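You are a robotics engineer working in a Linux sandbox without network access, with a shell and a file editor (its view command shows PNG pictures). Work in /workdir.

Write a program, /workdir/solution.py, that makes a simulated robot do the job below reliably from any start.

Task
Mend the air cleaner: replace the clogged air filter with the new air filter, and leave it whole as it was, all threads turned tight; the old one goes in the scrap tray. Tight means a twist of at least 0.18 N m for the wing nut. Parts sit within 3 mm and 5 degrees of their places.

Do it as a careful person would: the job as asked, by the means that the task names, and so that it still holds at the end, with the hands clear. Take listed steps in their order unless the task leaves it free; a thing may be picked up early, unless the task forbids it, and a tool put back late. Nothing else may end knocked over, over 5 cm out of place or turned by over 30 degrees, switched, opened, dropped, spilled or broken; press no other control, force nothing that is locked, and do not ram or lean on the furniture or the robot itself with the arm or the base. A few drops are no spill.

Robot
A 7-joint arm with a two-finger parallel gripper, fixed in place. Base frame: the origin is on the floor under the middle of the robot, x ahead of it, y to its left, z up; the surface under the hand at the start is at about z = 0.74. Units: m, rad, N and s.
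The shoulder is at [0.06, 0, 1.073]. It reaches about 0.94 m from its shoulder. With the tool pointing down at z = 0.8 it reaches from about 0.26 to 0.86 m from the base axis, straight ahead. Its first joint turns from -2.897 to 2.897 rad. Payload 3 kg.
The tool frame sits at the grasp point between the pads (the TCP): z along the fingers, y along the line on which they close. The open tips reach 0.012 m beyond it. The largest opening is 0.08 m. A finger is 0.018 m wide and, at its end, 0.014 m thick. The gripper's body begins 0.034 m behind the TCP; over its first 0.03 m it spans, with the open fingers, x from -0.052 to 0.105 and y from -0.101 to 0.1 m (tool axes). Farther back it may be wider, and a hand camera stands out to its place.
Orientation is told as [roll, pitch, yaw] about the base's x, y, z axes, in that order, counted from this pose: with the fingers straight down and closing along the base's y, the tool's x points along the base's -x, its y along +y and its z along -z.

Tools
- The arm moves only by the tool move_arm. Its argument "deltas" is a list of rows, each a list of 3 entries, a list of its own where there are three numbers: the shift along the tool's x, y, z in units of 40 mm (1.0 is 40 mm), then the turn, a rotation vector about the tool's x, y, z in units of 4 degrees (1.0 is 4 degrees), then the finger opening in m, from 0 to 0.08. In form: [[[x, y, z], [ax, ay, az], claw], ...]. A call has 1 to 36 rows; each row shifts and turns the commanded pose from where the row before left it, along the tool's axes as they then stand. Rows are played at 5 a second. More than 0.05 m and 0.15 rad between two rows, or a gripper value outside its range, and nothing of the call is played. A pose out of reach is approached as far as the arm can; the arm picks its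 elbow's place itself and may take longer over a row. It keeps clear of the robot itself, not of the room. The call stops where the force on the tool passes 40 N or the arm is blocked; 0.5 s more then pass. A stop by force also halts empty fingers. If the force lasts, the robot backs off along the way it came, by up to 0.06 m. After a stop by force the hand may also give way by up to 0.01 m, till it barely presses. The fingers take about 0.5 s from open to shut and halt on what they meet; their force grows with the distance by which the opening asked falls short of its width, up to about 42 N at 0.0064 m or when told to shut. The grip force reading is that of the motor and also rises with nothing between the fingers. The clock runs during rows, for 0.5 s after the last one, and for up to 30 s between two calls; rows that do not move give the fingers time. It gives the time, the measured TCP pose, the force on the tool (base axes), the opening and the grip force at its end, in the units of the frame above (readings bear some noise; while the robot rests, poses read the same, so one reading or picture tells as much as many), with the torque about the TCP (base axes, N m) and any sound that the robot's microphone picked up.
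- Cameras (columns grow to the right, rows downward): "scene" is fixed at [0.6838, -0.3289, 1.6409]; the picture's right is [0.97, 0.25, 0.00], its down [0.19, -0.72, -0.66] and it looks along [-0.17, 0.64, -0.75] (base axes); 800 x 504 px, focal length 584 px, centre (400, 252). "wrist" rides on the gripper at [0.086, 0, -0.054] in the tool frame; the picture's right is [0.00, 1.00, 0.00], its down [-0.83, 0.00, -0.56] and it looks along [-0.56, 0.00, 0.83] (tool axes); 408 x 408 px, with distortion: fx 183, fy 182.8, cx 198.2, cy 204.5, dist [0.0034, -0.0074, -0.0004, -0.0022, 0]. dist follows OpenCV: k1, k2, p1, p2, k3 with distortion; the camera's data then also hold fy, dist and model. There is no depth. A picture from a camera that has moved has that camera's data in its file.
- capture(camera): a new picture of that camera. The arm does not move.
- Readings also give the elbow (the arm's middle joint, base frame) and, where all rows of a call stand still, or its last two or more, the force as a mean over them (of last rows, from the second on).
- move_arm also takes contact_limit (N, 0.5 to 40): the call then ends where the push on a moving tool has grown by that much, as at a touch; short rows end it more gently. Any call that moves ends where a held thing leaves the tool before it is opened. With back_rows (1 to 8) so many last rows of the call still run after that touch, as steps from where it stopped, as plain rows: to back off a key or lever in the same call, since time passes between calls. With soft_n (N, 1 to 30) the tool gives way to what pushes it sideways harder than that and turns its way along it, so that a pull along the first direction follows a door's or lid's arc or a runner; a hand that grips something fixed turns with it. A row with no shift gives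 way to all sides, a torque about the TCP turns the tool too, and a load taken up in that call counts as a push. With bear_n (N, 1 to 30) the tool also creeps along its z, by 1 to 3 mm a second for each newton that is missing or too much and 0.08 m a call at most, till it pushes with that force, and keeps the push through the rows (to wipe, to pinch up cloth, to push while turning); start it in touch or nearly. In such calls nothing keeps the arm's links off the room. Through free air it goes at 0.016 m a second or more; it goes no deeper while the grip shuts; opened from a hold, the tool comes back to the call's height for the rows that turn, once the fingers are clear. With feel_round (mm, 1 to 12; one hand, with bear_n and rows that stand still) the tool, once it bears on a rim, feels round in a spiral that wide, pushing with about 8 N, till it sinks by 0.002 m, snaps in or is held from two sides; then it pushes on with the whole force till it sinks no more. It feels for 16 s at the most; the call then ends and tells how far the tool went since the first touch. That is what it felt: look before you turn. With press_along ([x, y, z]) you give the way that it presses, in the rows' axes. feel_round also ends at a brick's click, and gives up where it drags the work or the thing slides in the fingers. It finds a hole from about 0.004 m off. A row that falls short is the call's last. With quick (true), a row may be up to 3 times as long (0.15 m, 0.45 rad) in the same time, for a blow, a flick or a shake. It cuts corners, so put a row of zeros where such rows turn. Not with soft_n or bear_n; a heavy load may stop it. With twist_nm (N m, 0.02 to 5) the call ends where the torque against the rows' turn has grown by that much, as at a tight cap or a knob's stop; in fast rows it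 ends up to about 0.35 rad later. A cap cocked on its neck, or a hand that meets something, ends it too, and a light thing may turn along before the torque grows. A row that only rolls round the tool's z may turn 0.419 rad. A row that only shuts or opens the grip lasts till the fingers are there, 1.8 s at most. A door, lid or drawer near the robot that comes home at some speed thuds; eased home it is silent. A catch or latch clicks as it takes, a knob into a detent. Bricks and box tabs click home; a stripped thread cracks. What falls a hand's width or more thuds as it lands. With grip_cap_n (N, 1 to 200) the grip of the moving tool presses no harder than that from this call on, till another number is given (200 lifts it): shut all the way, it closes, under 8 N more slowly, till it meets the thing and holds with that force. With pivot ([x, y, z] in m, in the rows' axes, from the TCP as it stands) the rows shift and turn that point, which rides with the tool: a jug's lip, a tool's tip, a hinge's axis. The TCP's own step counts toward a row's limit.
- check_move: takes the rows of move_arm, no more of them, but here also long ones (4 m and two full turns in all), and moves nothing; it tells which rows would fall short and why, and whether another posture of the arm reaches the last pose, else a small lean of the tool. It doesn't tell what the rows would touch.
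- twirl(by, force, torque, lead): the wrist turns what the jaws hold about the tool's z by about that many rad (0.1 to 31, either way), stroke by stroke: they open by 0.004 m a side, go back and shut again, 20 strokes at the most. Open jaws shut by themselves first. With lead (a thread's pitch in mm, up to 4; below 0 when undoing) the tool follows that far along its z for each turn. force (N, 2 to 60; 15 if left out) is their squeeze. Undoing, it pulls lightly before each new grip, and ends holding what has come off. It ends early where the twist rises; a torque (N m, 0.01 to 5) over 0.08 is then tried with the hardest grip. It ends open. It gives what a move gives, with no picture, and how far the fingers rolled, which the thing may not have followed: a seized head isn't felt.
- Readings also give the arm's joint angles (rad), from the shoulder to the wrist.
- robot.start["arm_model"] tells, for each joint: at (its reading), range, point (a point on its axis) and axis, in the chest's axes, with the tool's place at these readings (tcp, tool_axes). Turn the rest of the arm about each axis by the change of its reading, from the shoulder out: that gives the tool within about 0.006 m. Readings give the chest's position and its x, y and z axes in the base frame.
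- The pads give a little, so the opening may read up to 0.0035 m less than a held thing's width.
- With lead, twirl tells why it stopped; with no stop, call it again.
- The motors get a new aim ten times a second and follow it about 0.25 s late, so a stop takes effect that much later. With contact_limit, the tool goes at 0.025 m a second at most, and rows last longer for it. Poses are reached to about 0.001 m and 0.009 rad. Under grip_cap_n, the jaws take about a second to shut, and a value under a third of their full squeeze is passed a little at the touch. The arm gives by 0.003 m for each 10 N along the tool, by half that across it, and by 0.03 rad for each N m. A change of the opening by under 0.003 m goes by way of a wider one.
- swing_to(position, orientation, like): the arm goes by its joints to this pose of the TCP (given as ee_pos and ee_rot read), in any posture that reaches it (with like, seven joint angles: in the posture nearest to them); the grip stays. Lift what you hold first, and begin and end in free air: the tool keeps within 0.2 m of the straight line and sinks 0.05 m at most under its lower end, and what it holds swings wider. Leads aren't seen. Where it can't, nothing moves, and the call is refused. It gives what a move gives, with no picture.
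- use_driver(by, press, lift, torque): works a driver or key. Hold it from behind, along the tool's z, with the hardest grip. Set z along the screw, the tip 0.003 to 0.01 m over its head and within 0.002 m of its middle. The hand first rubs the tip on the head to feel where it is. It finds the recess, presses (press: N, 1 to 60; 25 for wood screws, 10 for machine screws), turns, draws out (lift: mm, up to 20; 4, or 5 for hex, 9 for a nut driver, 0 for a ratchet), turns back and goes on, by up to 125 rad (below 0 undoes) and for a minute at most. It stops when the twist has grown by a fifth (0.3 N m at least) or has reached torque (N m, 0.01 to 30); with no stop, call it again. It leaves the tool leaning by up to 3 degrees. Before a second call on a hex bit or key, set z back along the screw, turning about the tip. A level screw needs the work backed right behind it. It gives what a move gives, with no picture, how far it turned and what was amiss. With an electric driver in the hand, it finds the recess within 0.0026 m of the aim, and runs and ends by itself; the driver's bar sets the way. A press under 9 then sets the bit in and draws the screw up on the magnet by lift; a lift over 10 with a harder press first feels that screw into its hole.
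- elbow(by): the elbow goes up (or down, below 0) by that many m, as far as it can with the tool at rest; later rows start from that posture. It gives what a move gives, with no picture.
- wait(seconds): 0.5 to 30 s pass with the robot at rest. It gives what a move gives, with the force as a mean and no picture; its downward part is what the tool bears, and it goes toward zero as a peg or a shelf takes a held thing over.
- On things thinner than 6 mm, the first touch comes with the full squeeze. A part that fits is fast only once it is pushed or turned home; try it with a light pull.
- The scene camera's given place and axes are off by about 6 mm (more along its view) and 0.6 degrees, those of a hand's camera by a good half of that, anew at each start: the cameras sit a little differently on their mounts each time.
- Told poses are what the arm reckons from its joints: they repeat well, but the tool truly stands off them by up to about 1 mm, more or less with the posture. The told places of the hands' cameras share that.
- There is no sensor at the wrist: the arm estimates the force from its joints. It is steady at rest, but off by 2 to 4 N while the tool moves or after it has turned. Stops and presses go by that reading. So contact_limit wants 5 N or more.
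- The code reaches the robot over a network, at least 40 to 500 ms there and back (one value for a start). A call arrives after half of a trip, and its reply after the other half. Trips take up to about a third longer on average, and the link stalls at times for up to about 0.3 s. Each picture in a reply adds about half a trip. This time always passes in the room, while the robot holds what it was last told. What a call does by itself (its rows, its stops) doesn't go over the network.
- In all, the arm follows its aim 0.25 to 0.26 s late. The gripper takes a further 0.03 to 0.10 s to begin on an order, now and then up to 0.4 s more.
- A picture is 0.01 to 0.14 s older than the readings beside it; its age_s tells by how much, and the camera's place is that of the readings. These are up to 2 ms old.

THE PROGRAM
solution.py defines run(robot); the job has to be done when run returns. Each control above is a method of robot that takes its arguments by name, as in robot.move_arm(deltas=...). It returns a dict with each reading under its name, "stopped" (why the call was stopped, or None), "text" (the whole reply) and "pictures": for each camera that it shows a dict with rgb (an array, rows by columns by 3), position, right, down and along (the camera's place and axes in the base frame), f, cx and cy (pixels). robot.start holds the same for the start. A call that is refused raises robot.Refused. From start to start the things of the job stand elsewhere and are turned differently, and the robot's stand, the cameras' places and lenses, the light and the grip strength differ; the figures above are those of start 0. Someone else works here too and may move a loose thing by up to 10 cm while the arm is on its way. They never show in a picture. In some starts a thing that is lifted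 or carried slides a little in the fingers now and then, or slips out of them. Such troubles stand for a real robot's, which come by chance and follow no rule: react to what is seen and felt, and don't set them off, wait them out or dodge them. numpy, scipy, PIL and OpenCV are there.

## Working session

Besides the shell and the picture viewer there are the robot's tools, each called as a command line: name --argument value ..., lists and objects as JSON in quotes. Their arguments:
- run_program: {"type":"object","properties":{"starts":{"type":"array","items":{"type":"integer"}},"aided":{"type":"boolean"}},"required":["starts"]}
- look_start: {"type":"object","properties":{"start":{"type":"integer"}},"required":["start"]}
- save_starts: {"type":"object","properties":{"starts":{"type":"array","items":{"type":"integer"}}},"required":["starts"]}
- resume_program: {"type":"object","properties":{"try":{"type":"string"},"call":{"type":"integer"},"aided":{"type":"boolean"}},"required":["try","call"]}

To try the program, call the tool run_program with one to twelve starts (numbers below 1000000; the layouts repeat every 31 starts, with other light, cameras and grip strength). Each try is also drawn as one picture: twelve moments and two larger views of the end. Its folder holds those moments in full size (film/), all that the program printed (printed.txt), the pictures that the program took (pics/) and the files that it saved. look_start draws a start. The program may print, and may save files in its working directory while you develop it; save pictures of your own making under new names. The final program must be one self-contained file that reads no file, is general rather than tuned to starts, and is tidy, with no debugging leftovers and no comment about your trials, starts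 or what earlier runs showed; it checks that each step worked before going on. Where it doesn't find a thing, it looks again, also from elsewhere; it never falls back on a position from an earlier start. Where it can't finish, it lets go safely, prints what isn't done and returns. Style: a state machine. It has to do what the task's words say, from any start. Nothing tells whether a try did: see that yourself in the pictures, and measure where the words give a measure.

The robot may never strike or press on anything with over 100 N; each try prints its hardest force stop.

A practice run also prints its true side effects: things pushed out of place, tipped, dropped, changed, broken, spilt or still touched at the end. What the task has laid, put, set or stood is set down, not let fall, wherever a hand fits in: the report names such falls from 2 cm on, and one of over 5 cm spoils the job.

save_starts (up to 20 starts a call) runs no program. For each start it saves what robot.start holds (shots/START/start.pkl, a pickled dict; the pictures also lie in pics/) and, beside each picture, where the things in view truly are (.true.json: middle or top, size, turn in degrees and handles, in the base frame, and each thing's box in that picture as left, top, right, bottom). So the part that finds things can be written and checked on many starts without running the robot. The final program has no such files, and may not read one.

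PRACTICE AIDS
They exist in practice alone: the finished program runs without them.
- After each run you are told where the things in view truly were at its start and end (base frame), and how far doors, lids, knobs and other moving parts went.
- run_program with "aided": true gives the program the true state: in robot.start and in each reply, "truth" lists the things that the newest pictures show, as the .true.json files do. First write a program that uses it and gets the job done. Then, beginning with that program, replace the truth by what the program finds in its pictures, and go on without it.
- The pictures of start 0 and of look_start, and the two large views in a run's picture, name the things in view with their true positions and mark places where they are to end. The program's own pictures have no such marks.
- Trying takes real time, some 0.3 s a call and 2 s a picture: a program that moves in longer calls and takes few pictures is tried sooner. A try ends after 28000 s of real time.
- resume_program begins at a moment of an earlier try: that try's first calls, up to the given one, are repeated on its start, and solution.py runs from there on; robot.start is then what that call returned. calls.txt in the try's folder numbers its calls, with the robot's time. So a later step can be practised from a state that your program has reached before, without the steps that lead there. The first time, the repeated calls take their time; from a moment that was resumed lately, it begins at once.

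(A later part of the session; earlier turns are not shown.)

```bash
cd /workdir; cat src/p3.py
```

```text
# --------------------------------------------------------------------------------------------------------- arm

SHOULDER = np.array([0.06, 0, 1.073])
STRETCH = 0.23, 0.712                    # the wrist's distance from the shoulder stays in this range
WRIST_MIDDLE, WRIST_PLAY = 0.785, 2.45   # the tool's yaw, counted from its bearing, stays in this range
STRIDE, SWING, SPIN = 0.035, 0.14, 0.4   # the longest row: shift, turn, and turn about the tool's z alone
TOUCH = 5.5


def hand_pose(position, yaw, pitch=0.0, roll=0.0):
    return pose(position, Rotation.from_euler("xyz", (roll, pitch, yaw)).as_matrix() @ DOWN)


def hand_angles(T):
    """Yaw, pitch and roll of a tool pose, the yaw on the branch that the wrist can reach."""
    R = T[:3, :3] @ DOWN
    middle = bearing(T[:3, 3] - SHOULDER) + WRIST_MIDDLE
    return np.array([middle + wrap(bearing(R[:, 0]) - middle), np.arctan2(-R[2, 0], norm(R[:2, 0])),
                     np.arctan2(R[2, 1], R[2, 2])])


def overstretch(T):
    """By how much a tool pose is too far from the shoulder, or too near if below 0."""
    x, y, z = apply(inv(T), SHOULDER)
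    stretch = np.hypot(np.hypot(x, y) - 0.088, z + 0.207)
    return stretch - np.clip(stretch, *STRETCH)


def within_reach(T):
    return moved(T, *-1.1 * overstretch(T) * heading(bearing(T[:3, 3] - SHOULDER)))


def between(A, B, share):
    return hand_pose(A[:3, 3] * (1 - share) + B[:3, 3] * share, *hand_angles(A) * (1 - share) + hand_angles(B) * share)


def route(corners, stride=STRIDE, swing=SWING):
    """Evenly spaced tool poses along straight lines through the corners, without the first."""
    poses = []
    for A, B in zip(corners, corners[1:]):
        count = 1 + int(max(norm(B[:3, 3] - A[:3, 3]) / stride, abs(hand_angles(B) - hand_angles(A)).sum() / swing))
        poses += [between(A, B, (i + 1) / count) for i in range(count)]
    return poses


def hand_points(opening):
    """Points on the fingers, palm, camera and wrist, in the tool frame."""
    finger = np.vstack([grid([-0.01, 0, 0.01], span(0, back, 0.008), [z])
                        for z, back in ((0.012, 0.014), (0, 0.014), (-0.01, 0.015), (-0.02, 0.021), (-0.03, 0.028))])
    finger[:, 1] += opening / 2
    palm = [border((-x, x), (-0.102, 0.102), z, 0.008) for z, x in ((-0.034, 0.021), (-0.06, 0.029), (-0.09, 0.033))]
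    return np.vstack([finger, finger * [1, -1, 1], *palm,
                      grid([-0.01, 0, 0.01], span(-0.1, 0.1, 0.01), [-0.034]),
                      grid(span(0.03, 0.105, 0.01), span(-0.02, 0.02, 0.01), [-0.034, -0.075]),
                      grid([-0.05, -0.04], span(-0.016, 0.016, 0.008), [-0.044, -0.06, -0.08, -0.1]),
                      lathe((0.05, -0.11), (0.09, -0.14), (0.14, -0.17), (0.14, -0.22), (0.14, -0.28), sides=24)])


def raised(T, by):
    return moved(T, z=by)


def backed(T, by):
    return T @ pose((0, 0, -by))


def off_floor(T, floor):
    """A tool pose, raised as far as the fingertips need to clear a floor."""
    tips = apply(T, grid([-0.01, 0.01], [-0.03, 0.03], [0.012]))
    return moved(T, z=max(floor + 0.0012 - tips[:, 2].min(), 0))


class Arm:
    """Moves the tool to absolute poses and keeps the newest readings."""

    def __init__(self, robot):
        self.robot = robot
        self.reading = robot.start
        self.aim = self.tool
        self.opening = WIDE_OPEN

    @property
    def tool(self):
        return hand_pose(self.reading["ee_pos"], *self.reading["ee_rot"][::-1])

    @property
    def yaw(self):
        return hand_angles(self.aim)[0]

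    @property
    def width(self):
        return self.reading["gripper_width"]

    @property
    def twist(self):
        return self.reading["moment"][2]

    def rows(self, poses):
        steps = [inv(A) @ B for A, B in zip([self.aim] + poses, poses)]
        return [[(step[:3, 3] / 0.04).tolist(), (Rotation.from_matrix(step[:3, :3]).as_rotvec(degrees=True) / 4).tolist(),
                 float(self.opening)] for step in steps]

    def play(self, poses, **options):
        """Runs the tool through the poses. Returns why it stopped early, or None."""
        for first in range(0, len(poses), 36):
            batch = poses[first:first + 36]
            self.reading = self.robot.move_arm(deltas=self.rows(batch), **options)
            stopped = self.reading["stopped"]
            # Rows count from the commanded pose, which isn't told: it lies between our aim and the measured pose.
            astray = stopped or "bear_n" in options or norm(batch[-1][:3, 3] - self.tool[:3, 3]) > 0.005
            self.aim = between(batch[-1], self.tool, 1 if astray else 0.5)
            if stopped:
                return stopped
        return None

    def can_reach(self, T):
        """Whether a pose is in reach; about one that leans far the robot is asked."""
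        if overstretch(T) or abs(hand_angles(T)[0] - bearing(T[:3, 3] - SHOULDER) - WRIST_MIDDLE) > WRIST_PLAY:
            return False
        return T[2, 2] < -0.9 or "short" not in self.robot.check_move(deltas=self.rows(route([self.aim, T], 1, 1)))["text"]

    def go(self, *corners, stride=STRIDE, swing=SWING):
        stopped = self.play(route([self.aim, *corners], stride, swing))
        if stopped:
            raise Trouble(f"the arm stopped: {stopped}")
        error = inv(corners[-1]) @ self.tool
        if norm(error[:3, 3]) > 0.008 or np.trace(error) < 3.99:
            raise Trouble("the arm fell short of its goal")

    def settle(self, goal, within=0.0005):
        for _ in range(3):
            if apart(self.tool, goal) < within and abs(self.tool[2, 3] - goal[2, 3]) < 0.0012:
                break
            self.go(goal)

    def touch(self, goal, stride=0.004, force=TOUCH):
        """Feels its way towards a pose. Returns whether something was met on the way."""
        return bool(self.play(route([self.aim, goal], stride), contact_limit=force))

    def grip(self, opening, **options):
        self.opening = opening
        self.play([self.aim], **options)

    def rest(self):
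        self.reading = self.robot.wait(seconds=0.5)


# -------------------------------------------------------------------------------------------------------- room

WORK_AREA = 0.48   # loose parts are looked for this far round the stud


class Room:
    """Where the things on the bench were last seen."""

    def __init__(self):
        self.engine = self.tray = self.leaflet = None
        self.parts = {}

    def solids(self, without=()):
        things = {"engine": (self.engine, ENGINE_SOLIDS), "tray": (self.tray, TRAY_SOLIDS),
                  "leaflet": (self.leaflet, LEAFLET_SOLIDS)}
        things |= {part: (T, part.solids) for part, T in self.parts.items()}
        return [(T, solids) for name, (T, solids) in things.items() if T is not None and name not in without]

    def pieces(self, without=()):
        return [apply(T, (grid(x, y, z)[:, None] + lathe((r, 0), sides=16)).reshape(-1, 3))
                for T, solids in self.solids(without) for x, y, z, r in solids]

    def distance(self, points, without=()):
        """From each point to the nearest thing; below 0 inside it."""
        def outside(a, b):
            return np.hypot(np.maximum(a, 0), np.maximum(b, 0)) + np.minimum(np.maximum(a, b), 0)

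        nearest = np.ones(np.shape(points)[:-1])
        for T, solids in self.solids(without):
            local = apply(inv(T), points)
            for *ranges, radius in solids:
                x, y, z = np.moveaxis(abs(local - np.mean(ranges, 1)) - np.ptp(ranges, axis=1) / 2, -1, 0)
                nearest = np.minimum(nearest, outside(outside(x, y) - radius, z))
        return nearest

    def stud(self, z):
        return np.array([*self.engine[:2, 3], z])

    def on_stud(self, T):
        return apart(T, self.engine) < 0.007 and T[2, 3] > SEAT - 0.01 and tilt(T) < 0.3

    def seated(self, T):
        return self.on_stud(T) and T[2, 3] < SEAT + 0.003

    def in_tray(self, point, margin=0.0):
        return self.tray is not None and all(abs(apply(inv(self.tray), point)[:2]) + margin < (TRAY_X, TRAY_Y))

    def floor(self, point):
        return BENCH + TRAY_FLOOR * self.in_tray(point)

    def free_spots(self, view):
        """Bare places on the bench, those near the stud and far from other things first."""
        spots = apply(self.engine, grid(span(-0.34, 0.34, 0.02), span(-0.26, 0.06, 0.02), [0]))
        bare = view.shows("blue", spots[:, None] + lathe((0.012, 0), (0.028, 0), (0.044, 0), sides=16)).min(1) > 0
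        inland = view.shows("blue", spots[:, None] + lathe((0.07, 0), (0.1, 0), sides=16)).clip(0, 0.5).mean(1)
        elbow_room = np.minimum(self.distance(spots + (0, 0, 0.03)), 0.11)
        way = np.linspace(spots, (spots + self.stud(BENCH)) / 2, 5) + (0, 0, 0.02)
        cost = norm(spots - self.stud(BENCH), axis=1) - 3 * elbow_room - 0.5 * inland
        cost -= np.minimum(self.distance(way).min(0), 0.05)
        usable = bare & (elbow_room > 0.055) & (abs(norm((spots - SHOULDER)[:, :2], axis=1) - 0.53) < 0.2)
        return spots[usable][np.argsort(cost[usable])]

    def find_tray(self, view, near=None):
        middle, reach = (self.stud(BENCH), 0.5) if near is None else (near[:3, 3], 0.14)
        tray, score = search([view.without(self.pieces(["tray"]))], TRAY_PATTERN, middle, reach, span(0, 2.9, 0.27))
        if score > 0.4:
            self.tray = tray
        return score > 0.4

    def find_fitted(self, part, view):
        """A part's pose if a close view shows it on the stud."""
        if part is NUT:
            known = NUT in self.parts and self.on_stud(self.parts[NUT])
            height = min(self.parts[NUT][2, 3], THREAD_START) if known else THREAD_START
            guesses = [pose(self.stud(height), turn(z=yaw)) for yaw in span(0, 3, 0.13)]
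            T, support = recognise([view], part, guesses, SPINNING, 3)
            return pose(self.stud(height), T[:3, :3]) if support > 0.4 else None
        guesses = [pose(self.stud(z)) for z in span(SEAT, STUD_TIP - 0.01, 0.02)]
        T, support = recognise([view], OLD_FILTER_TOP if part is OLD_FILTER else part, guesses, THREADED, len(guesses))
        return T if support > 0.55 and self.on_stud(T) else None

    def best_stance(self, part, views, point):
        """The resting pose under a point that suits the views best, and its support. One view can't tell rare ones."""
        point = np.append(point[:2], self.floor(point))
        T, support = None, 0.0
        for lean in part.stances if len(views) > 1 else part.stances[:2]:
            if support < 0.9:
                yaws, tries = (span(0, 5.9, 0.4), 6) if lean else (span(0, 3, 0.15) if part is NUT else [0], 2)
                guesses = [part.resting(point, turn(z=yaw) @ turn(x=lean)) for yaw in yaws]
                other, rival = recognise(views, part, guesses, RESTING, tries)
                T, support = (other, rival) if rival > support + 0.05 else (T, support)
        return T, support

    def sightings(self, part, view):
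        """Poses on the bench or in the tray in which a view may show a part, with their support, the best first."""
        view = view.without(self.pieces([part] if part is NUT else [part, "tray"]))
        found = []
        for px, area in view.blobs(part.colour):
            point = view.at_height(px, BENCH + part.height / 2)
            size = area / (2 * part.radius * view.scale(point)) ** 2
            if norm(point[:2]) > 0.97 or apart(pose(point), self.engine) > WORK_AREA or not 0.08 < size < 3:
                continue
            if part is NUT and view.shows("blue", point + lathe((0.028, 0))).mean() < 0.2:
                continue
            found.append(self.best_stance(part, [view], point))
        return sorted((sighting for sighting in found if sighting[1] > 0.3), key=lambda sighting: -sighting[1])

    def find_resting(self, part, view, least):
        """A part's pose if a view shows it on the bench or in the tray with at least that support."""
        return next((T for T, support in self.sightings(part, view) if support > least), None)

    def find_tumbled(self, part, views, near):
        """A part's pose, however it has come to rest near a point, from views from several sides."""
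        points = grid(*(span(at - 0.06, at + 0.06, 0.004) for at in near[:2]), span(BENCH, near[2] + 0.04, 0.004))
        points = points[self.distance(points, [part]) > 0][:, None]
        density = sum(sample(blur((view.colours[part.colour] + 1) * view.visible, 0.5 * part.radius * view.scale(near)),
                             view.project(points)) for view in views)
        middle = points[density.argmax(), 0]
        guesses = [part.about(middle, rotation) for rotation in Rotation.random(1000, 0).as_matrix()]
        T, support = recognise(views, part, guesses, FREE, 12)
        for guess, _ in self.sightings(part, views[0])[:1]:
            resting, rival = self.best_stance(part, views, part.middle(guess))
            T, support = (resting, rival) if rival > support - 0.04 else (T, support)
        if T is None or support < (0.66 if part is NUT and T[2, 3] < SEAT else 0.5):   # stains look a bit like the nut
            return None
        return part.about(part.middle(T), T[:3, :3] @ DOWN) if part.reversible and T[2, 2] < 0 else T
```

```bash
cd /workdir; cat src/p4.py
```

```text
# ---------------------------------------------------------------------------------------------------- handling

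OVERVIEW = BENCH + 0.36
OVERVIEW_STANDS = ((0, -0.07), (-0.2, -0.14), (0.15, -0.14), (-0.2, 0.1), (0.1, 0.1))   # in the engine's frame
AMPLE_GAP, LEAST_GAP = 0.012, 0.002
PINCH = Grip(WIDE_OPEN, 0, 15)
SLIPPED = 0.0105   # the fingers close by more than this when a part has left them


class Hand:
    """Looks for parts, takes them, carries them and sets them down."""

    def __init__(self, robot):
        self.robot = robot
        self.arm = Arm(robot)
        self.room = Room()
        self.mount = np.eye(4)      # correction of the hand camera's told pose
        self.facing = 0.0           # the tool's yaw at which the camera looks towards the engine
        self.chart = None           # the newest overview
        self.held = None
        self.grip = None
        self.hold = None            # the held part's pose in the tool frame

    # Looking

    def look(self):
        picture = self.robot.capture(camera="wrist")["pictures"]["wrist"]
        return View(picture, self.mount, self.arm.tool, self.arm.width)

    def look_at_scene(self):
        return View(self.robot.capture(camera="scene")["pictures"]["scene"])

    def look_down_on(self, point, height, beyond=0.06, aside=0.0):
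        """Takes a picture with the TCP at least so high above a point and so far beyond it, seen from the camera."""
        yaw = self.facing + aside
        goal = hand_pose(point + heading(yaw) * beyond + (0, 0, height), yaw)
        while self.gap([within_reach(goal)]) < 0.02 and goal[2, 3] < OVERVIEW:
            goal = moved(goal, z=0.02)
        self.travel(within_reach(goal))
        held = [apply(self.arm.tool @ self.hold, piece) for piece in self.held.pieces] if self.held else []
        return self.look().without(held, margin=14)

    def overviews(self):
        """Pictures of the bench from one place after another."""
        for x, y in OVERVIEW_STANDS:
            yield self.look_down_on(apply(self.room.engine, (x, y, 0)), OVERVIEW - BENCH, beyond=0)
        yield self.look_at_scene()

    def survey(self):
        """Brings the places of the tray and the loose parts up to date."""
        self.chart = next(self.overviews())
        for part in (NEW_FILTER, COVER):
            if part not in self.room.parts or not self.room.on_stud(self.room.parts[part]):
                T = self.room.find_resting(part, self.chart, 0.5)
                if T is not None:
                    self.room.parts[part] = T
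        self.room.find_tray(self.chart)

    def hints(self, part):
        """Points where a part may be: where it was last seen, where an overview seems to show it, on the stud."""
        if part in self.room.parts:
            yield part.middle(self.room.parts[part])
        for count, view in enumerate(self.overviews()):
            sightings = self.room.sightings(part, view)[:2]
            yield from (part.middle(T) for T, support in sightings if support > 0.5)
            if count == 0:
                yield self.room.stud(part.seat + part.height / 2)
            yield from (part.middle(T) for T, support in sightings if support <= 0.5)

    def examine(self, part, point):
        """A part's pose, or None, from a close look at a point, and from two more if it leaves doubt."""
        height = 0.05 if part is NUT else 0.13
        view = self.look_down_on(point, height)
        T = self.room.find_fitted(part, view) if apart(pose(point), self.room.engine) < 0.06 else None
        if T is None:
            T = self.room.find_resting(part, view, 0.88)
            # From above the nut looks the same either way up, so one look will only do where it was stood.
            if part is NUT and T is not None and norm((T - self.room.parts.get(NUT, 0))[:3, 3]) > 0.008:
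                T = None
        if T is None:
            views = [view] + [self.look_down_on(point, height, 0, aside) for aside in (-1, 1)]
            T = self.room.find_tumbled(part, views, point)
        return T

    def locate(self, part):
        for point in self.hints(part):
            T = self.examine(part, point)
            if T is not None and norm(part.middle(T) - point) > 0.04:
                T = self.examine(part, part.middle(T))
            if T is not None:
                self.room.parts[part] = T
                return T
        raise Trouble(f"the {part.name} can't be found")

    # Moving

    def gap(self, poses, opening=None, without=()):
        """The least distance to other things of the hand, and of what it holds, at these tool poses."""
        points = hand_points(max(self.arm.width, self.arm.opening) if opening is None else opening)
        if min(apply(T, points)[:, 2].min() for T in poses) < BENCH + 0.0005:
            return -1.0
        if self.held:
            points = np.vstack([points, apply(self.hold, self.held.corners)])
        return self.room.distance(np.vstack([apply(T, points) for T in poses]), without).min()

    def choose(self, options, without=(), approach=raised):
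        """Of (cost, tool pose, grip) options, the cheapest that the open hand can get to with room to spare."""
        best, least = None, np.inf
        for cost, T, grip in sorted(options, key=lambda option: option[0]):
            if cost > least:
                break
            if self.gap([T], grip.opening, without) > LEAST_GAP:
                gap = self.gap([approach(T, by) for by in (0, 0.015, 0.03, 0.06)], grip.opening, without)
                cost += 400 * max(AMPLE_GAP - gap, 0)
                if gap > LEAST_GAP and cost < least and self.arm.can_reach(T):
                    best, least = (T, grip), cost
        if best is None:
            raise Trouble("there is no room for the hand")
        return best

    def awkwardness(self, T):
        yaw, pitch, roll = hand_angles(T)
        return 0.4 * abs(yaw - self.facing) + 3 * abs(pitch) + 8 * abs(roll)

    def travel(self, goal):
        """Goes to a pose: up, across at the lowest height that is clear, and down."""
        start = self.arm.aim
        for z in span(min(max(start[2, 3], goal[2, 3]), OVERVIEW), OVERVIEW, 0.02):
            leg = [T if T[2, 3] >= z else within_reach(moved(T, z=z - T[2, 3])) for T in (start, goal)]
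            if self.gap(route(leg, 0.02)) > AMPLE_GAP:
                break
        self.arm.go(*leg, goal)
        self.check_grip()

    def reach(self, goal):
        """Goes the last bit to a pose, ready to stop at a touch."""
        if self.arm.touch(goal) and self.arm.touch(goal) and norm((self.arm.tool - goal)[:3, 3]) > 0.002:
            raise Trouble("the hand has met something")
        self.arm.settle(goal, 0.001)

    # Taking

    def check_grip(self):
        if self.held and self.arm.width < self.grip.width - SLIPPED:
            part, self.held = self.held, None
            raise Trouble(f"the {part.name} has slipped out")

    def check_hold(self):
        """Finds out how the held part sits now, as it may have slid between the pads. Returns whether it sits well."""
        if self.held is NUT:
            return self.arm.width > self.grip.width - 0.003
        view, tool = self.look(), self.arm.tool
        T = fit([view], self.held, lambda x: tool @ pose((x[0], 0, x[1]), turn(y=x[2])) @ self.hold,
                (0.002, 0.002, 0.02), (16, 8, 4, 2))
        if view.support(self.held, T) < 0.4:
            return False
        self.hold = inv(tool) @ T
        return True

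    def close_on(self, part, grip):
        """Grips a part and notes how it sits in the hand: the pads centre it between them."""
        self.arm.grip(0.0, grip_cap_n=grip.squeeze)
        if abs(self.arm.width - grip.width) > 0.006:
            raise Trouble(f"the fingers have not closed on the {part.name}")
        hold = inv(self.arm.tool) @ self.room.parts[part]
        middle, bore = part.middle(hold) * (1, 0, 1), hold[:3, 2]
        rotation = turn(y=np.arctan2(bore[0], bore[2]) + np.pi * (part.reversible and bore @ middle > 0))
        self.grip, self.hold = grip, part.about(middle, rotation @ turn(z=grip.spins[0]))

    def lift(self, part, height):
        self.held = part
        del self.room.parts[part]
        self.arm.go(moved(self.arm.aim, z=height), stride=0.015)
        self.check_grip()

    def grasps(self, part):
        """Options to grip a loose part. The less the hand is aslant to the bore, the easier the part is to stand up."""
        T = self.room.parts[part]
        middle = part.middle(T)
        if part is not NUT:
            T = part.about(middle, turn(z=bearing(T[:3, 2]) if tilt(T) > 0.01 else self.facing) @ turn(y=tilt(T)))
        if tilt(T) < 0.5:
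            frames, grips, slants = [T], [part.grip], span(-0.5, 0.5, 0.25)
        else:
            frames = [T, part.about(middle, T[:3, :3] @ turn(y=np.pi))][:1 + part.reversible]
            grips, slants = part.grips, span(-np.pi, np.pi, 0.1)
        for frame, grip in product(frames, grips):
            for angles in product(grip.spins, slants, (0, -0.12, 0.12)):
                grasp = frame @ hand_pose((0, 0, grip.height), *angles)
                hold = inv(grasp) @ frame
                into_palm = max(-0.031 - apply(hold, part.corners)[:, 2].min(), 0)
                if grasp[2, 2] < -0.55 and into_palm < 0.008:
                    grasp = off_floor(backed(grasp, into_palm), self.room.floor(middle))
                    aslant = 2.5 * abs(angles[1]) * tilt(T) + 5 * (not -0.9 < angles[1] < 1.4)
                    yield self.awkwardness(grasp) + aslant + 2 * grips.index(grip), grasp, grip

    def pinches(self, part):
        """Options to get a piece of a loose part between the wide open fingers, no matter how."""
        T, play = self.room.parts[part], WIDE_OPEN / 2 - part.radius - 0.004
        offsets = grid([-0.006, 0], [-play, 0, play], [0, 0.4 * part.height])
        swept = grid([-0.01, 0, 0.01], span(-0.04, 0.04, 0.005), [0.012])
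        for piece, yaw, pitch, offset in product(part.pieces, ALL_ROUND, (0, -0.25, 0.3, -0.4, -0.46, 0.6), offsets):
            point = apply(T, piece.mean(0))
            pinch = off_floor(hand_pose(point + turn(z=yaw) @ offset, yaw, pitch), self.room.floor(point))
            off_middle = norm(point - part.middle(T)) + abs(offset[0]) + offset[2]
            if self.room.distance(apply(pinch, swept), [part]).min() > LEAST_GAP:
                yield self.awkwardness(pinch) + 300 * off_middle, pinch, PINCH

    def draw_out(self, part):
        """Pinches a part that lies too cramped for a proper grip, and slides it to a roomy place."""
        pinch, grip = self.choose(self.pinches(part), approach=backed)
        T = self.room.parts[part]
        points = np.vstack([apply(pinch, hand_points(grip.opening)), apply(T, part.corners)])
        least = min(self.room.distance(points, [part]).min() - 0.001, LEAST_GAP)
        for spot in self.room.free_spots(self.chart):
            place = part.resting(spot, T[:3, :3])
            shift = np.append((place - T)[:2, 3], 0.002)
            if self.room.distance(np.linspace(points, points + shift, 30), [part]).min() > least:
                self.arm.opening = grip.opening
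                self.travel(backed(pinch, 0.06))
                self.reach(pinch)
                self.arm.grip(0.0, grip_cap_n=grip.squeeze)
                self.reach(moved(pinch, *shift))
                self.lower(place @ inv(T) @ pinch)
                self.arm.grip(grip.opening)
                self.room.parts[part] = place
                return

    def take(self, part):
        """Picks a part up from where it was just seen."""
        T = self.room.parts[part]
        if self.room.on_stud(T):
            grasp, grip = hand_pose(apply(T, (0, 0, part.grip.height)), self.facing), part.grip
        else:
            try:
                grasp, grip = self.choose(self.grasps(part), [part])
            except Trouble:
                self.draw_out(part)
                raise
        self.arm.opening = grip.opening
        above = 0.03 + part.radius * np.sin(tilt(T))
        self.travel(moved(grasp, z=above))
        loose = part.middle(T)[2] < SEAT
        if loose:
            now, support = refine([self.look()], part, T, RESTING)
            if support < 0.35 or norm(part.middle(now) - part.middle(T)) > 0.005:
                raise Trouble(f"the {part.name} is no longer where it was")
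        self.arm.settle(moved(grasp, z=above), 0.001)
        self.reach(grasp)
        self.close_on(part, grip)
        outward = (part.middle(T) - self.room.stud(BENCH)) * (1, 1, 0)
        overhang = 0.052 + part.radius - norm(outward)
        if loose and overhang > 0:
            self.reach(moved(grasp, *outward / norm(outward) * overhang + (0, 0, 0.004)))
        self.lift(part, 0.02 if loose else max(STUD_TIP - apply(T, part.corners)[:, 2].min(), 0) + 0.015)

    # Setting down

    def placing(self, spot, yaw, lean=0.0):
        """The tool pose at about this yaw that has the held part standing on a spot."""
        return self.held.resting(spot, turn(z=yaw) @ turn(y=lean) @ turn(z=self.grip.spins[0])) @ inv(self.hold)

    def placings(self, spots, costs):
        """Options to stand the held part on one of the spots, or nearly, or else to lay it with its top to us."""
        leans = np.unique(np.outer((-1, 1), (0, 0.3, 0.5, np.pi / 2, 2.0)))
        for (spot, cost), aside, lean in product(zip(spots, costs), ALL_ROUND[::2], leans):
            T = off_floor(self.placing(spot, self.facing + aside, lean), spot[2])
            turned_away = np.sin(lean) * np.cos(aside) * (abs(lean) > 1)
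            yield cost + 6 * abs(lean) + 2 * turned_away + self.awkwardness(T), T, self.grip

    def lower(self, goal):
        """Lowers the held part till it bears. Returns how far above the goal that was."""
        for _ in range(2):
            self.arm.touch(moved(goal, z=-0.006), stride=0.003)
            if self.arm.tool[2, 3] - goal[2, 3] < 0.0015:
                break
        return self.arm.tool[2, 3] - goal[2, 3]

    def release(self):
        """Opens the fingers round a part that has been set down, and draws them off it."""
        part, self.held = self.held, None
        self.room.parts[part] = self.arm.tool @ self.hold
        self.arm.grip(self.grip.opening)
        self.arm.go(moved(self.arm.aim, z=0.04), stride=0.015)

    def set_down(self, goal, clear):
        """Sets the held part down at a tool pose, feeling its way from a clear height above it."""
        self.travel(moved(goal, z=clear))
        if self.lower(goal) > 0.015:
            raise Trouble(f"the {self.held.name} has met something on its way down")
        self.release()

    def park(self):
        """Stands the held part on a bare place of the bench."""
        for _ in range(5):
            goal, _ = self.choose(self.placings(self.room.free_spots(self.chart), 0.1 * np.arange(12)))
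            place = goal @ self.hold
            spot = np.append(self.held.middle(place)[:2], BENCH)
            view = self.look_down_on(spot, self.held.height + 0.11, 0.03)
            patch = spot + lathe((0.015, 0), (0.03, 0), (0.045, 0))
            if (view.shows("blue", patch) < -0.5).mean() < 0.03:
                self.check_hold()
                return self.set_down(place @ inv(self.hold), 0.025)
            self.chart = self.chart.without([patch])
        raise Trouble("there is no bare place on the bench")

    def put_in_tray(self):
        """Sets the held part down in the tray, looking for the tray once more on the way."""
        for _ in range(3):
            before = self.room.tray
            if not self.room.find_tray(self.look_down_on(before[:3, 3], 0.24, 0.08), before):
                raise Trouble("the tray is no longer where it was")
            if apart(before, self.room.tray) < 0.01:
                break
        inside = grid(span(-0.036, 0.036, 0.018), span(-0.026, 0.026, 0.013), [TRAY_FLOOR])
        options = self.placings(apply(self.room.tray, inside), 20 * norm(inside[:, :2], axis=1))
        self.set_down(self.choose(options)[0], 0.045)

    def put_on_stud(self, foot_height, yaw, slack=0.003):
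        """Lowers the held part over the stud till its foot is at that height; the hand may end higher by the slack."""
        part, foot = self.held, self.room.stud(foot_height)
        rise = STUD_TIP - foot_height
        self.travel(moved(self.placing(foot, yaw), z=rise + 0.02))
        if not self.check_hold():
            raise Trouble(f"the {part.name} sits badly in the hand")
        goal = self.placing(foot, yaw)
        self.arm.settle(moved(goal, z=rise + 0.012))
        if self.lower(goal) > 0.002:
            self.check_grip()
            self.arm.play([self.arm.aim] * 2, bear_n=6, feel_round=4)
            goal = moved(self.arm.tool, z=goal[2, 3] - self.arm.tool[2, 3])
            if self.lower(goal) > slack:
                raise Trouble(f"the {part.name} doesn't go down the stud")
        self.check_grip()
```

```bash
cd /workdir; cat src/p5.py; cat dev/build.sh; ls dev
```

```text
# ----------------------------------------------------------------------------------------------- state machine

NUT_OPENING = 0.05
NUT_SLIDE = 0.009                   # how far the nut can slide down the pads, unseen, and still be held by its hub
TWIST_UNDO, TWIST_STOP = 0.8, 0.4   # N m at which a stroke ends
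TWIST_WRENCH = 0.5                  # N m put on the seated nut
TWIST_TIGHT = 0.3                   # the 0.18 N m asked for, and a margin for the reading's noise
MOST_STROKES = 24
MOST_VISITS = 10


class State(Enum):
    FIND_CLEANER = "find the air cleaner"
    FIND_THE_REST = "find the new filter and the scrap tray"
    REMOVE_NUT = "take off the wing nut"
    REMOVE_COVER = "take off the cover"
    SCRAP_OLD_FILTER = "put the clogged filter in the scrap tray"
    FIT_NEW_FILTER = "fit the new filter"
    FIT_COVER = "fit the cover"
    START_NUT = "start the wing nut on its thread"
    TIGHTEN_NUT = "tighten the wing nut"
    INSPECT = "check the finished work"
    DONE = "done"


class Job(Hand):
    """The states. Each is a method named after it that returns the next state or raises Trouble."""

    def find_cleaner(self):
        self.arm.go(moved(self.arm.aim, z=max(OVERVIEW - self.arm.tool[2, 3], 0)))
        for view in self.first_looks():
            cover, support = find_closed_cleaner(view)
            if support > 0.2 and self.measure_cleaner(cover):
                return State.FIND_THE_REST
        raise Trouble("the air cleaner can't be found")

    def first_looks(self):
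        """Pictures of both cameras, from where the arm stands and then from either side."""
        ahead = bearing(self.arm.tool[:3, 3])
        for aside in (0, 0.5, -0.5, 1, -1):
            if aside:
                self.arm.go(hand_pose(heading(ahead + aside) * 0.48 + (0, 0, OVERVIEW + 0.05), ahead + aside))
            yield self.look_at_scene()
            yield self.look()

    def measure_cleaner(self, guess):
        """Looks at the closed cleaner from several sides, which gives the stud's place and the camera's mounting."""
        self.facing = bearing(guess[:3, 3] - SHOULDER)
        views = [self.look_down_on(guess[:3, 3], OVERVIEW - SEAT, beyond=0)]
        cover, support = find_closed_cleaner(views[0])
        if support < 0.25:
            return False
        yaws = span(-np.pi, np.pi, 0.05)
        engine, score = search(views, ENGINE_PATTERN, (*cover[:2, 3], BENCH), 0, yaws)
        if score < 0.2:
            return False
        self.facing += np.clip(wrap(bearing(engine[:3, 1]) - self.facing), 0, 1)
        for aside, beyond in ((0, 0.06), (-1.4, 0), (-1.4, 0.06), (1.4, 0.06), (1.4, 0)):
            views.append(self.look_down_on(cover[:3, 3], 0.135, beyond, aside))
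        mount, cover = calibrate(views, cover)
        if np.mean([view.support(COVER, cover) for view in views]) < 0.6:
            return False
        self.mount = mount
        self.room.engine, _ = search(views[:2], ENGINE_PATTERN, (*cover[:2, 3], BENCH), 0, yaws)
        self.room.parts = {part: pose(self.room.stud(part.seat)) for part in (NUT, COVER, OLD_FILTER)}
        return True

    def find_the_rest(self):
        room = self.room
        views = [view.without(room.pieces()) for view in (next(self.overviews()), self.look_at_scene())]
        yaws = bearing(room.engine[:3, 0]) + span(-1.2, 1.2, 0.1)
        leaflet, score = search(views, LEAFLET_PATTERN, room.stud(BENCH), 0.6, yaws, 0.03)
        if score > 0.35:
            room.leaflet = leaflet
        self.survey()
        if NEW_FILTER not in room.parts:
            self.locate(NEW_FILTER)
        self.need_tray()
        return State.REMOVE_NUT

    def need_tray(self):
        if not self.room.find_tray(self.chart) and not any(self.room.find_tray(view) for view in self.overviews()):
            raise Trouble("the scrap tray can't be found")

    def remove_nut(self):
        if NUT.middle(self.locate(NUT))[2] < SEAT:
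            return State.REMOVE_COVER
        if self.room.on_stud(self.room.parts[NUT]):
            self.unscrew_nut()
        else:
            self.take(NUT)
        self.park()
        return State.REMOVE_NUT

    def remove_cover(self):
        self.survey()
        if COVER.middle(self.locate(COVER))[2] < SEAT:
            return State.SCRAP_OLD_FILTER
        self.take(COVER)
        self.park()
        return State.REMOVE_COVER

    def scrap_old_filter(self):
        return State.FIT_NEW_FILTER if self.see_to_old_filter() else State.SCRAP_OLD_FILTER

    def see_to_old_filter(self):
        """Takes one step towards having the clogged filter in the tray. Returns whether it is seen to be there."""
        self.survey()
        self.need_tray()
        middle = OLD_FILTER.middle(self.locate(OLD_FILTER))
        if middle[2] < BENCH + 0.04 and self.room.in_tray(middle, 0.02):
            return True
        self.take(OLD_FILTER)
        self.put_in_tray()
        return False

    def fit_new_filter(self):
        return State.FIT_COVER if self.see_to_seating(NEW_FILTER) else State.FIT_NEW_FILTER

    def fit_cover(self):
        return State.START_NUT if self.see_to_seating(COVER) else State.FIT_COVER

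    def see_to_seating(self, part):
        """Takes one step towards having a part seated on the stud. Returns whether it is seen to be there."""
        if self.room.seated(self.locate(part)):
            return True
        if self.take_squarely(part):
            self.put_on_stud(SEAT, self.facing)
            self.release()
        return False

    def take_squarely(self, part):
        """Picks a part up. One that could only be gripped aslant is stood on the bench instead: then False."""
        self.take(part)
        if tilt(self.hold) < np.pi - 0.2:
            self.park()
        return self.held is part

    def start_nut(self):
        if self.room.on_stud(self.locate(NUT)):
            self.straddle_nut(-1)
        elif self.take_squarely(NUT):
            self.put_on_stud(THREAD_START, self.facing + np.pi / 2, NUT_SLIDE)
            self.held = None
            self.room.parts[NUT] = pose(self.room.stud(THREAD_START), turn(z=self.arm.yaw))
        else:
            return State.START_NUT
        self.run_nut_on()
        self.leave_nut()
        return State.TIGHTEN_NUT

    def tighten_nut(self):
        if not self.room.on_stud(self.locate(NUT)):
            return State.START_NUT
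        self.straddle_nut(-1)
        for _ in range(MOST_STROKES):
            if not self.turn_nut(self.facing - np.pi / 2, twist_nm=TWIST_STOP):
                break
            self.regrip_nut(self.facing + np.pi / 2)
        if self.room.parts[NUT][2, 3] > NUT.seat + 0.0025:
            self.leave_nut()
            self.locate(NUT)
            self.unscrew_nut()
            raise Trouble("the wing nut has jammed short of its seat")
        twist = self.wrench_nut()
        self.leave_nut()
        if twist < TWIST_TIGHT:
            raise Trouble(f"the wing nut has only taken {twist:.2f} N m")
        print(f"The wing nut holds a twist of {twist:.2f} N m.")
        return State.INSPECT

    def inspect(self):
        if not self.room.on_stud(self.locate(NUT)):
            return State.START_NUT
        if not self.see_to_old_filter():
            return State.INSPECT
        self.survey()
        return State.DONE

    # Work on the nut

    def nut_grasp(self, yaw):
        return hand_pose(self.room.stud(self.room.parts[NUT][2, 3] + NUT.grip.height), yaw)

    def straddle_nut(self, way):
        """Grips the nut on the stud, with the wings between the fingers and play to turn that way (1 undoes)."""
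        middle = self.facing - 0.3 * way
        grasp = self.nut_grasp(middle + wrap(bearing(self.room.parts[NUT][:3, 0]) - middle, np.pi))
        self.arm.opening = NUT_OPENING
        self.travel(moved(grasp, z=0.03))
        self.reach(grasp)
        self.close_on(NUT, NUT.grip)

    def regrip_nut(self, yaw):
        self.arm.grip(NUT_OPENING)
        self.arm.go(self.nut_grasp(yaw), swing=SPIN)
        self.arm.settle(self.nut_grasp(yaw), 0.0012)
        self.close_on(NUT, NUT.grip)

    def leave_nut(self):
        self.arm.grip(NUT_OPENING)
        self.arm.go(moved(self.arm.aim, z=0.04))

    def turn_nut(self, end, swing=SPIN, **options):
        """Turns the gripped nut to a yaw, along its thread. False if it sticks: its wings then prise the pads apart."""
        def height(yaw):
            return np.clip(start_height + THREAD_PITCH * (yaw - start) / (2 * np.pi), NUT.seat, THREAD_START)

        start, start_height, width = self.arm.yaw, self.room.parts[NUT][2, 3], self.arm.width
        goal = hand_pose(self.room.stud(self.arm.aim[2, 3] + height(end) - start_height), end)
        for _ in range(5):
            stopped = self.arm.play(route([self.arm.aim, goal], swing=swing), **options)
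            self.room.parts[NUT] = pose(self.room.stud(height(self.arm.yaw)), turn(z=self.arm.yaw))
            if not stopped or abs(self.arm.width - width) > 0.0005:
                break
        return not stopped

    def run_nut_on(self):
        """Turns the nut into the start of its thread, slowly and under a light push, and tries it with a pull."""
        for _ in range(2):
            self.turn_nut(self.facing - np.pi / 2, swing=0.2, bear_n=4, twist_nm=TWIST_STOP)
            if self.nut_comes_off():
                raise Trouble("the thread has not caught")
            self.regrip_nut(self.facing + np.pi / 2)

    def nut_comes_off(self):
        """Pulls lightly on the gripped nut, and lifts it off if it is free."""
        start = self.arm.tool
        self.arm.go(moved(start, z=0.003))
        if self.arm.tool[2, 3] - start[2, 3] > 0.0015 and not self.arm.touch(moved(start, z=0.012), 0.003, force=8):
            self.lift(NUT, 0.01)
            return True
        if self.arm.width < NUT.grip.width - SLIPPED:
            raise Trouble("the wing nut has slipped out")
        self.arm.touch(start, 0.003, force=15)
        return False

    def unscrew_nut(self):
        """Takes the nut off the stud. One that only lies on its thread binds there till it has been turned in."""
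        self.straddle_nut(1)
        if self.room.parts[NUT][2, 3] > THREAD_START - THREAD_PITCH:
            self.run_nut_on()
        for _ in range(MOST_STROKES):
            if not self.turn_nut(self.facing + np.pi / 2, twist_nm=TWIST_UNDO):
                raise Trouble("the wing nut binds")
            if self.room.parts[NUT][2, 3] > NUT.seat + 0.003 and self.nut_comes_off():
                return
            self.regrip_nut(self.facing - np.pi / 2)
        raise Trouble("the wing nut doesn't come off")

    def wrench_nut(self):
        """Turns the seated nut on in small steps. Returns the twist that it took: the reading's drop on letting go."""
        slack = self.arm.twist
        for _ in range(10):
            self.turn_nut(self.arm.yaw - 0.035)
            if self.arm.twist - slack > TWIST_WRENCH:
                break
        self.arm.rest()
        loaded = self.arm.twist
        self.arm.grip(NUT_OPENING)
        self.arm.rest()
        return loaded - self.arm.twist

    # The machine

    def ease_off(self):
        """Lifts the held part gently, and lets go of it if it is caught."""
        if self.arm.touch(moved(self.arm.aim, z=0.015), force=12):
            self.check_grip()
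            self.release()

    def put_down_here(self):
        self.arm.touch(moved(self.arm.aim, z=BENCH - self.arm.aim[2, 3]))
        self.release()

    def recover(self):
        """Leaves the hand empty and clear: a part that is still held is set down first."""
        failures = suppress(Trouble, self.robot.Refused)
        for attempt in (self.ease_off, self.park, self.survey, self.park, self.put_down_here):
            with failures:
                if self.held:
                    self.arm.rest()
                    self.check_grip()
                    attempt()
        self.held = None
        with failures:
            self.arm.grip(np.clip(self.arm.width + FINGER_PLAY, self.arm.opening, WIDE_OPEN))
            self.arm.go(within_reach(moved(self.arm.aim, z=max(STUD_TIP + 0.08 - self.arm.aim[2, 3], 0))), stride=0.02)

    def run(self, state):
        visits = dict.fromkeys(State, 0)
        while state is not State.DONE and visits[state] < MOST_VISITS:
            visits[state] += 1
            try:
                state = getattr(self, state.name.lower())()
            except (Trouble, self.robot.Refused) as trouble:
                print(f"While trying to {state.value}: {trouble}.")
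                self.recover()
        steps = list(State)
        left = [step.value for step in steps[steps.index(state):-1]]
        print("Not done: " + "; ".join(left) + "." if left else "The air cleaner is mended.")


def run(robot):
    Job(robot).run(State.FIND_CLEANER)
#!/bin/sh
cd /workdir
if [ "$1" = final ]; then cat src/p*.py > solution.py; else cat src/p*.py dev/debug.py $2 > solution.py; fi
python -c "import solution" && wc -l solution.py; rm -rf __pycache__
a.png
b.png
b_drop.py
b_elb.py
b_flip.py
b_nut.py
b_probe.py
b_run.py
b_stress.py
b_x.py
blue.py
build.sh
cache.py
core.py
cov.sh
cover_test.py
data.py
debug.py
e30.py
e31.py
e32.py
e33.py
e34.py
e35.py
e36.py
e37.py
ed.py
ev.py
geo.py
geo2.py
geo3.py
geo4.py
leaf.py
lib0.py
lm.py
load.py
mk.py
mont.py
o1.txt
o2.txt
ov.py
ov0.png
ov1.png
ov2.png
ov3.png
ov4.png
ov5.png
prog.py
q3.py
rooms.pkl
show.py
slips.py
stats.py
studviews.pkl
t1.py
t10.py
t11.py
t12.py
t13.py
t14.py
t15.py
t2.py
t20.py
t21.py
t22.py
t23.py
t24.py
t3.py
t4.py
t5.py
t6.py
t7.py
t8.py
t9.py
tq.py
tq.sh
tr.sh
views.pkl
x_cur.py
x_reach.py
```

```bash
cd /workdir; cat dev/debug.py; cat dev/ed.py; cat dev/load.py; cat dev/ev.py; cat dev/tq.sh dev/tq.py; ls; ls runs 2>/dev/null | tail -20
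```

```text
# ---- dev appendix
import pickle as _pk, traceback as _tb, time as _time, functools as _ft
np.set_printoptions(precision=4, suppress=True, linewidth=220)
_STD=('t','ee_pos','ee_rot','ft_force','moment','gripper_width','grip_force','joint angles','elbow','chest position','chest axes',"joints allow a turn about the tool's z of",'mean force')
import builtins as _b, io as _io
_out=_io.StringIO()
def _pr(*a): _b.print(*a,file=_out)
def print(*a): _b.print(*a); _pr(*a)
def _f(x):
    if isinstance(x,np.ndarray) and x.shape==(4,4): return f"<{x[:3,3]} yaw {np.degrees(bearing(x[:3,0])):.1f} tilt {np.degrees(tilt(x)):.1f}>"
    if isinstance(x,Part): return x.name
    if isinstance(x,View): return 'view'
    if isinstance(x,(float,np.floating)): return f'{x:.4f}'
    if isinstance(x,(tuple,list)): return '('+', '.join(map(_f,x))+')' if len(x)<4 else f'[{len(x)}]'
    return str(x)[:70].replace('\n',' ')
class _Spy:
    def __init__(s,r): s.r=r; s.start=r.start; s.Refused=r.Refused; s.log=[('start',{},r.start)]
    def __getattr__(s,name):
        def call(**kw):
            try: o=getattr(s.r,name)(**kw)
            except s.Refused as e:
                s.log.append((name,kw,{'refused':str(e)})); _pr('   REFUSED',name,e); raise
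            s.log.append((name,kw,o)); n=len(s.log)-1
            if name=='capture':
                _pr(f'   #{n} pic {kw["camera"]}',' '.join(f"{t['name'].split()[0]}:{t['centre']}y{t['yaw']}t{t['tilt']}" for t in o.get('truth',[]) if t['name'] not in('scrap','air cleaner leaflet')))
            elif 'ee_pos' in o:
                extra=[l[:200] for l in o['text'].split('\n') if l.split(':')[0] not in _STD]
                _pr(f'   #{n} t{o["t"]:.0f} r{len(kw.get("deltas",[]))}',{k:v for k,v in kw.items() if k!='deltas'} or '',o['ee_pos'],o['ee_rot'],'F',o['ft_force'],'Mz',o['moment'][2],'w',o['gripper_width'],'q7',o['joint angles'][6],*extra)
            else: _pr(f'   #{n}',name,o['text'][:400])
            return {k:v for k,v in o.items() if k!='truth'}
        return call
def _trace(owner,name,post=None):
    fn=owner[name] if isinstance(owner,dict) else getattr(owner,name)
    @_ft.wraps(fn)
    def w(*a,**k):
        t=_time.process_time(); r=fn(*a,**k)
        if name=='search': a=[n for n,v in globals().items() if v is a[1]]
        _pr(f' {name}({", ".join(_f(x) for x in a if not isinstance(x,(Hand,Room,View)))}) -> {_f(r)} {post(*a) if post else ""} [{_time.process_time()-t:.1f}s]')
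        return r
    if isinstance(owner,dict): owner[name]=w
    else: setattr(owner,name,w)
for _n in ('search','calibrate','find_closed_cleaner'): _trace(globals(),_n)
for _n in ('find_fitted','sightings','find_tumbled'): _trace(Room,_n)
for _n in ('choose','lower','examine'): _trace(Hand,_n)
for _n in ('check_hold',): _trace(Hand,_n,lambda s,*a:_f(s.hold))
for _n in ('lift',): _trace(Hand,_n,lambda s,*a:_f(s.hold))
for _s in list(State)[:-1]: _trace(Job,_s.name.lower(),lambda *a:'=========')
_refine=refine
def refine(views,part,guess,freedom):
    r=_refine(views,part,guess,freedom)
    if _tb.extract_stack(limit=2)[0].name=='take': _pr(' follow',_f(guess),_f(r))
    return r
_recognise=recognise
def recognise(views,part,guesses,freedom,tries):
    r=_recognise(views,part,guesses,freedom,tries)
    if freedom is not RESTING: _pr(' recognise',_f(r))
    return r
_run=run
def run(robot):
    spy=_Spy(robot)
    try: _run(spy)
    except Exception: _pr(_tb.format_exc()); print('CRASH',_tb.format_exc()[-300:])
    open('trace.txt','w').write(_out.getvalue())
    if 'replay' in type(robot).__dict__: return
    for _,_,o in spy.log:
        if 'pictures' in o: o['pictures']={c:{k:v for k,v in p.items() if k!='rgb'} for c,p in o['pictures'].items()}
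    _pk.dump(spy.log,open('log.pkl','wb'))
def sub(p,*pairs):
    p='/workdir/src/'+p if '/' not in p else p
    s=open(p).read()
    for a,b in pairs:
        assert s.count(a)==1,(p,a,s.count(a))
        s=s.replace(a,b)
    open(p,'w').write(s)
import sys,glob,types,time,pickle
sys.path.insert(0,'/workdir/dev')
from data import *
src=''.join(open(f).read() for f in sorted(glob.glob('/workdir/src/p*.py')))
open('/workdir/dev/prog.py','w').write(src)
from prog import *
def toolpose(r): return pose(r['ee_pos'],Rotation.from_euler('xyz',r['ee_rot']).as_matrix()@DOWN)
def yawof(T): return np.degrees(bearing(T[:3,0]))
def bgr(v): return np.clip(v.rgb[...,::-1],0,255).astype(np.uint8).copy()
def tile(ims,cols,out='/workdir/dev/a.png'):
    h=max(i.shape[0] for i in ims);w=max(i.shape[1] for i in ims)
    M=np.zeros((h*((len(ims)+cols-1)//cols),w*cols,3),np.uint8)
    for k,i in enumerate(ims):
        if i.ndim==2: i=np.dstack([i]*3)
        M[k//cols*h:k//cols*h+i.shape[0],k%cols*w:k%cols*w+i.shape[1]]=i
    cv2.imwrite(out,M)
def maps(v):
    o=np.zeros(v.rgb.shape,np.uint8)+90
    for n,c in (('blue',(200,120,40)),('pale',(220,220,220)),('brown',(20,60,20)),('red',(0,0,255)),('orange',(0,200,255))): o[v.colours[n]>0]=c
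    o[v.visible==0]//=3
    return o
def readlog(name):
    L=pickle.load(open(f'/workdir/runs/{name}/log.pkl','rb'))
    files={c:iter(sorted(glob.glob(f'/workdir/runs/{name}/pics/*_{c}.png'),key=lambda f:int(f.split('/')[-1].split('_')[0]))) for c in ('scene','wrist')}
    files={c:list(f) for c,f in files.items()}
    for n,k,o in L[:0:-1]:
        for c,p in o.get('pictures',{}).items(): p['rgb']=cv2.imread(files[c].pop())[...,::-1].copy()
    return L
class Log:
    def __init__(s,name):
        name,_,base=name.partition(':'); s.name=name; s.L=readlog(name); s.mount=np.eye(4)
        s.pics=[i for i,(n,k,o) in enumerate(s.L) if n=='capture']
        s.wrist=[i for i in s.pics if s.L[i][1]['camera']=='wrist']
        if base:
            B=Log(base); s.mount,s.cover,s.engine=B.mount,B.cover,B.engine; return
        for k in range(len(s.wrist)-5):
            if abs(s.reading(s.wrist[k+1])['ee_pos'][2]-0.95)<.005: break
        V=[s.view(i) for i in s.wrist[k:k+6]]
        s.mount,s.cover=calibrate(V,find_closed_cleaner(V[0])[0])
        s.engine,_=search(V[:2],ENGINE_PATTERN,(*s.cover[:2,3],BENCH),0,span(-np.pi,np.pi,0.05))
    def reading(s,i):
        while 'ee_pos' not in s.L[i][2]: i-=1
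        return s.L[i][2]
    def tool(s,i): return toolpose(s.reading(i))
    def view(s,i):
        c=s.L[i][1]['camera']; p=s.L[i][2]['pictures'][c]
        return View(p) if c=='scene' else View(p,s.mount,s.tool(i),s.reading(i)['gripper_width'])
    def truth(s,i,name):
        for t in s.L[i][2].get('truth',[]):
            if t['name'].startswith(name): return t
def draw(im,v,part,T,c=(0,255,0),k=1,o=(0,0)):
    for p in v.outline(part,T)[1]: cv2.circle(im,tuple(((p-o+.5)*k-.5).round().astype(int)),0 if k<3 else 1,c,-1)
    return im
def crop(v,c,half,size=240,what=None,parts=(),text=''):
    p=v.project(c); k=size/2/(half*v.scale(c)); o=p-(size/2)/k
    M=np.array([[k,0,(.5-o[0])*k-.5],[0,k,(.5-o[1])*k-.5]])
    src=bgr(v) if what is None else np.dstack([((v.colours[what]*v.visible+1)*127).astype(np.uint8)]*3)
    im=cv2.warpAffine(src,M,(size,size),flags=cv2.INTER_CUBIC)
    for (part,T),col in zip(parts,((0,255,0),(0,255,255),(255,0,255))):
        if T is not None:
            for q in v.outline(part,T)[1]: cv2.circle(im,tuple(((q-o+.5)*k-.5).round().astype(int)),0,col,-1)
    return cv2.putText(im,text,(3,12),0,.4,(0,255,255))
import pickle,sys,numpy as np
from scipy.spatial.transform import Rotation
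np.set_printoptions(precision=3,suppress=True)
N={'new air filter':'new','air cleaner cover':'cover','wing nut':'nut','clogged air filter':'old','scrap tray':'tray'}
for name in sys.argv[1:]:
    L=pickle.load(open(f'/workdir/runs/{name}/log.pkl','rb')); last={}; print('==',name); out=[]
    for i,(n,k,o) in enumerate(L):
        if 'ee_pos' in o:
            r=o
            h=[l for l in o.get('text','').split('\n') if l.startswith('heard') or 'left the tool' in l or 'out of reach' in l or 'blocked' in l or 'passed' in l]
            if h: out.append(f"\n  #{i} !! {o['ee_pos']} w{o['gripper_width']} {' '.join(x[:45] for x in h)}\n  ")
        for t in o.get('truth',[]) if n in('capture','start') else []:
            if t['name'] not in N: continue
            c=np.array(t['centre']); nm=N[t['name']]
            R=Rotation.from_euler('xyz',r['ee_rot']).as_matrix()@np.diag([-1,1,-1]); q=R.T@(c-r['ee_pos'])
            held=np.linalg.norm(q)<0.06 and r['grip_force']>5
            key=(held,q if held else c,t['tilt'])
            if nm not in last or last[nm][0]!=held or np.linalg.norm(last[nm][1]-key[1])>(0.0017 if held else 0.003) or abs(last[nm][2]-key[2])>1:
                if nm in last or held: out.append(f"#{i} {nm} {'HELD '+str((q*1000).round()) if held else c} t{t['tilt']};")
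                last[nm]=key
    print('  ',*out)
#!/bin/sh
/workdir/dev/tr.sh $1 $2 $3 $4 | grep "pic\|recog\|follow\|examine\|choose\|lower\|grip_cap\|trouble\|While\|check_hold\|DROP" | sed 's/<generator object Hand.//; s/at 0x[0-9a-f]*>//' | cut -c1-125 | uniq -f2
import pickle,sys,numpy as np
for name in sys.argv[1:]:
    L=pickle.load(open(f'/workdir/runs/{name}/log.pkl','rb')); out=[]; on=False
    for i,(n,k,o) in enumerate(L):
        if 'twist_nm' in k:
            out.append(f"{'*' if o['stopped'] else ''}{o['moment'][2]:.2f}/{o['gripper_width']*1000:.1f}"+(f"@{o['ee_rot'][2]:.2f}" if o['stopped'] else '')); g=o['grip_force']; on=bool(o['stopped'])
        elif on and 'moment' in o:
            out.append(f"({o['moment'][2]:.2f}/{o['gripper_width']*1000:.1f})"); on=o['gripper_width']<0.03
    print(name,'grip',g if out else '',*out)
dev
pics
runs
shots
solution.py
src
src_v1
src_v2
start0
024_start22
024_start24
024_start25
025_start17
025_start19
025_start26
025_start27
025_start28
025_start29
025_start30
026_start10
027_start29
028_start29
029_start29
030_start10
031_start10
032_start10
033_start10
034_start10
035_start10
```

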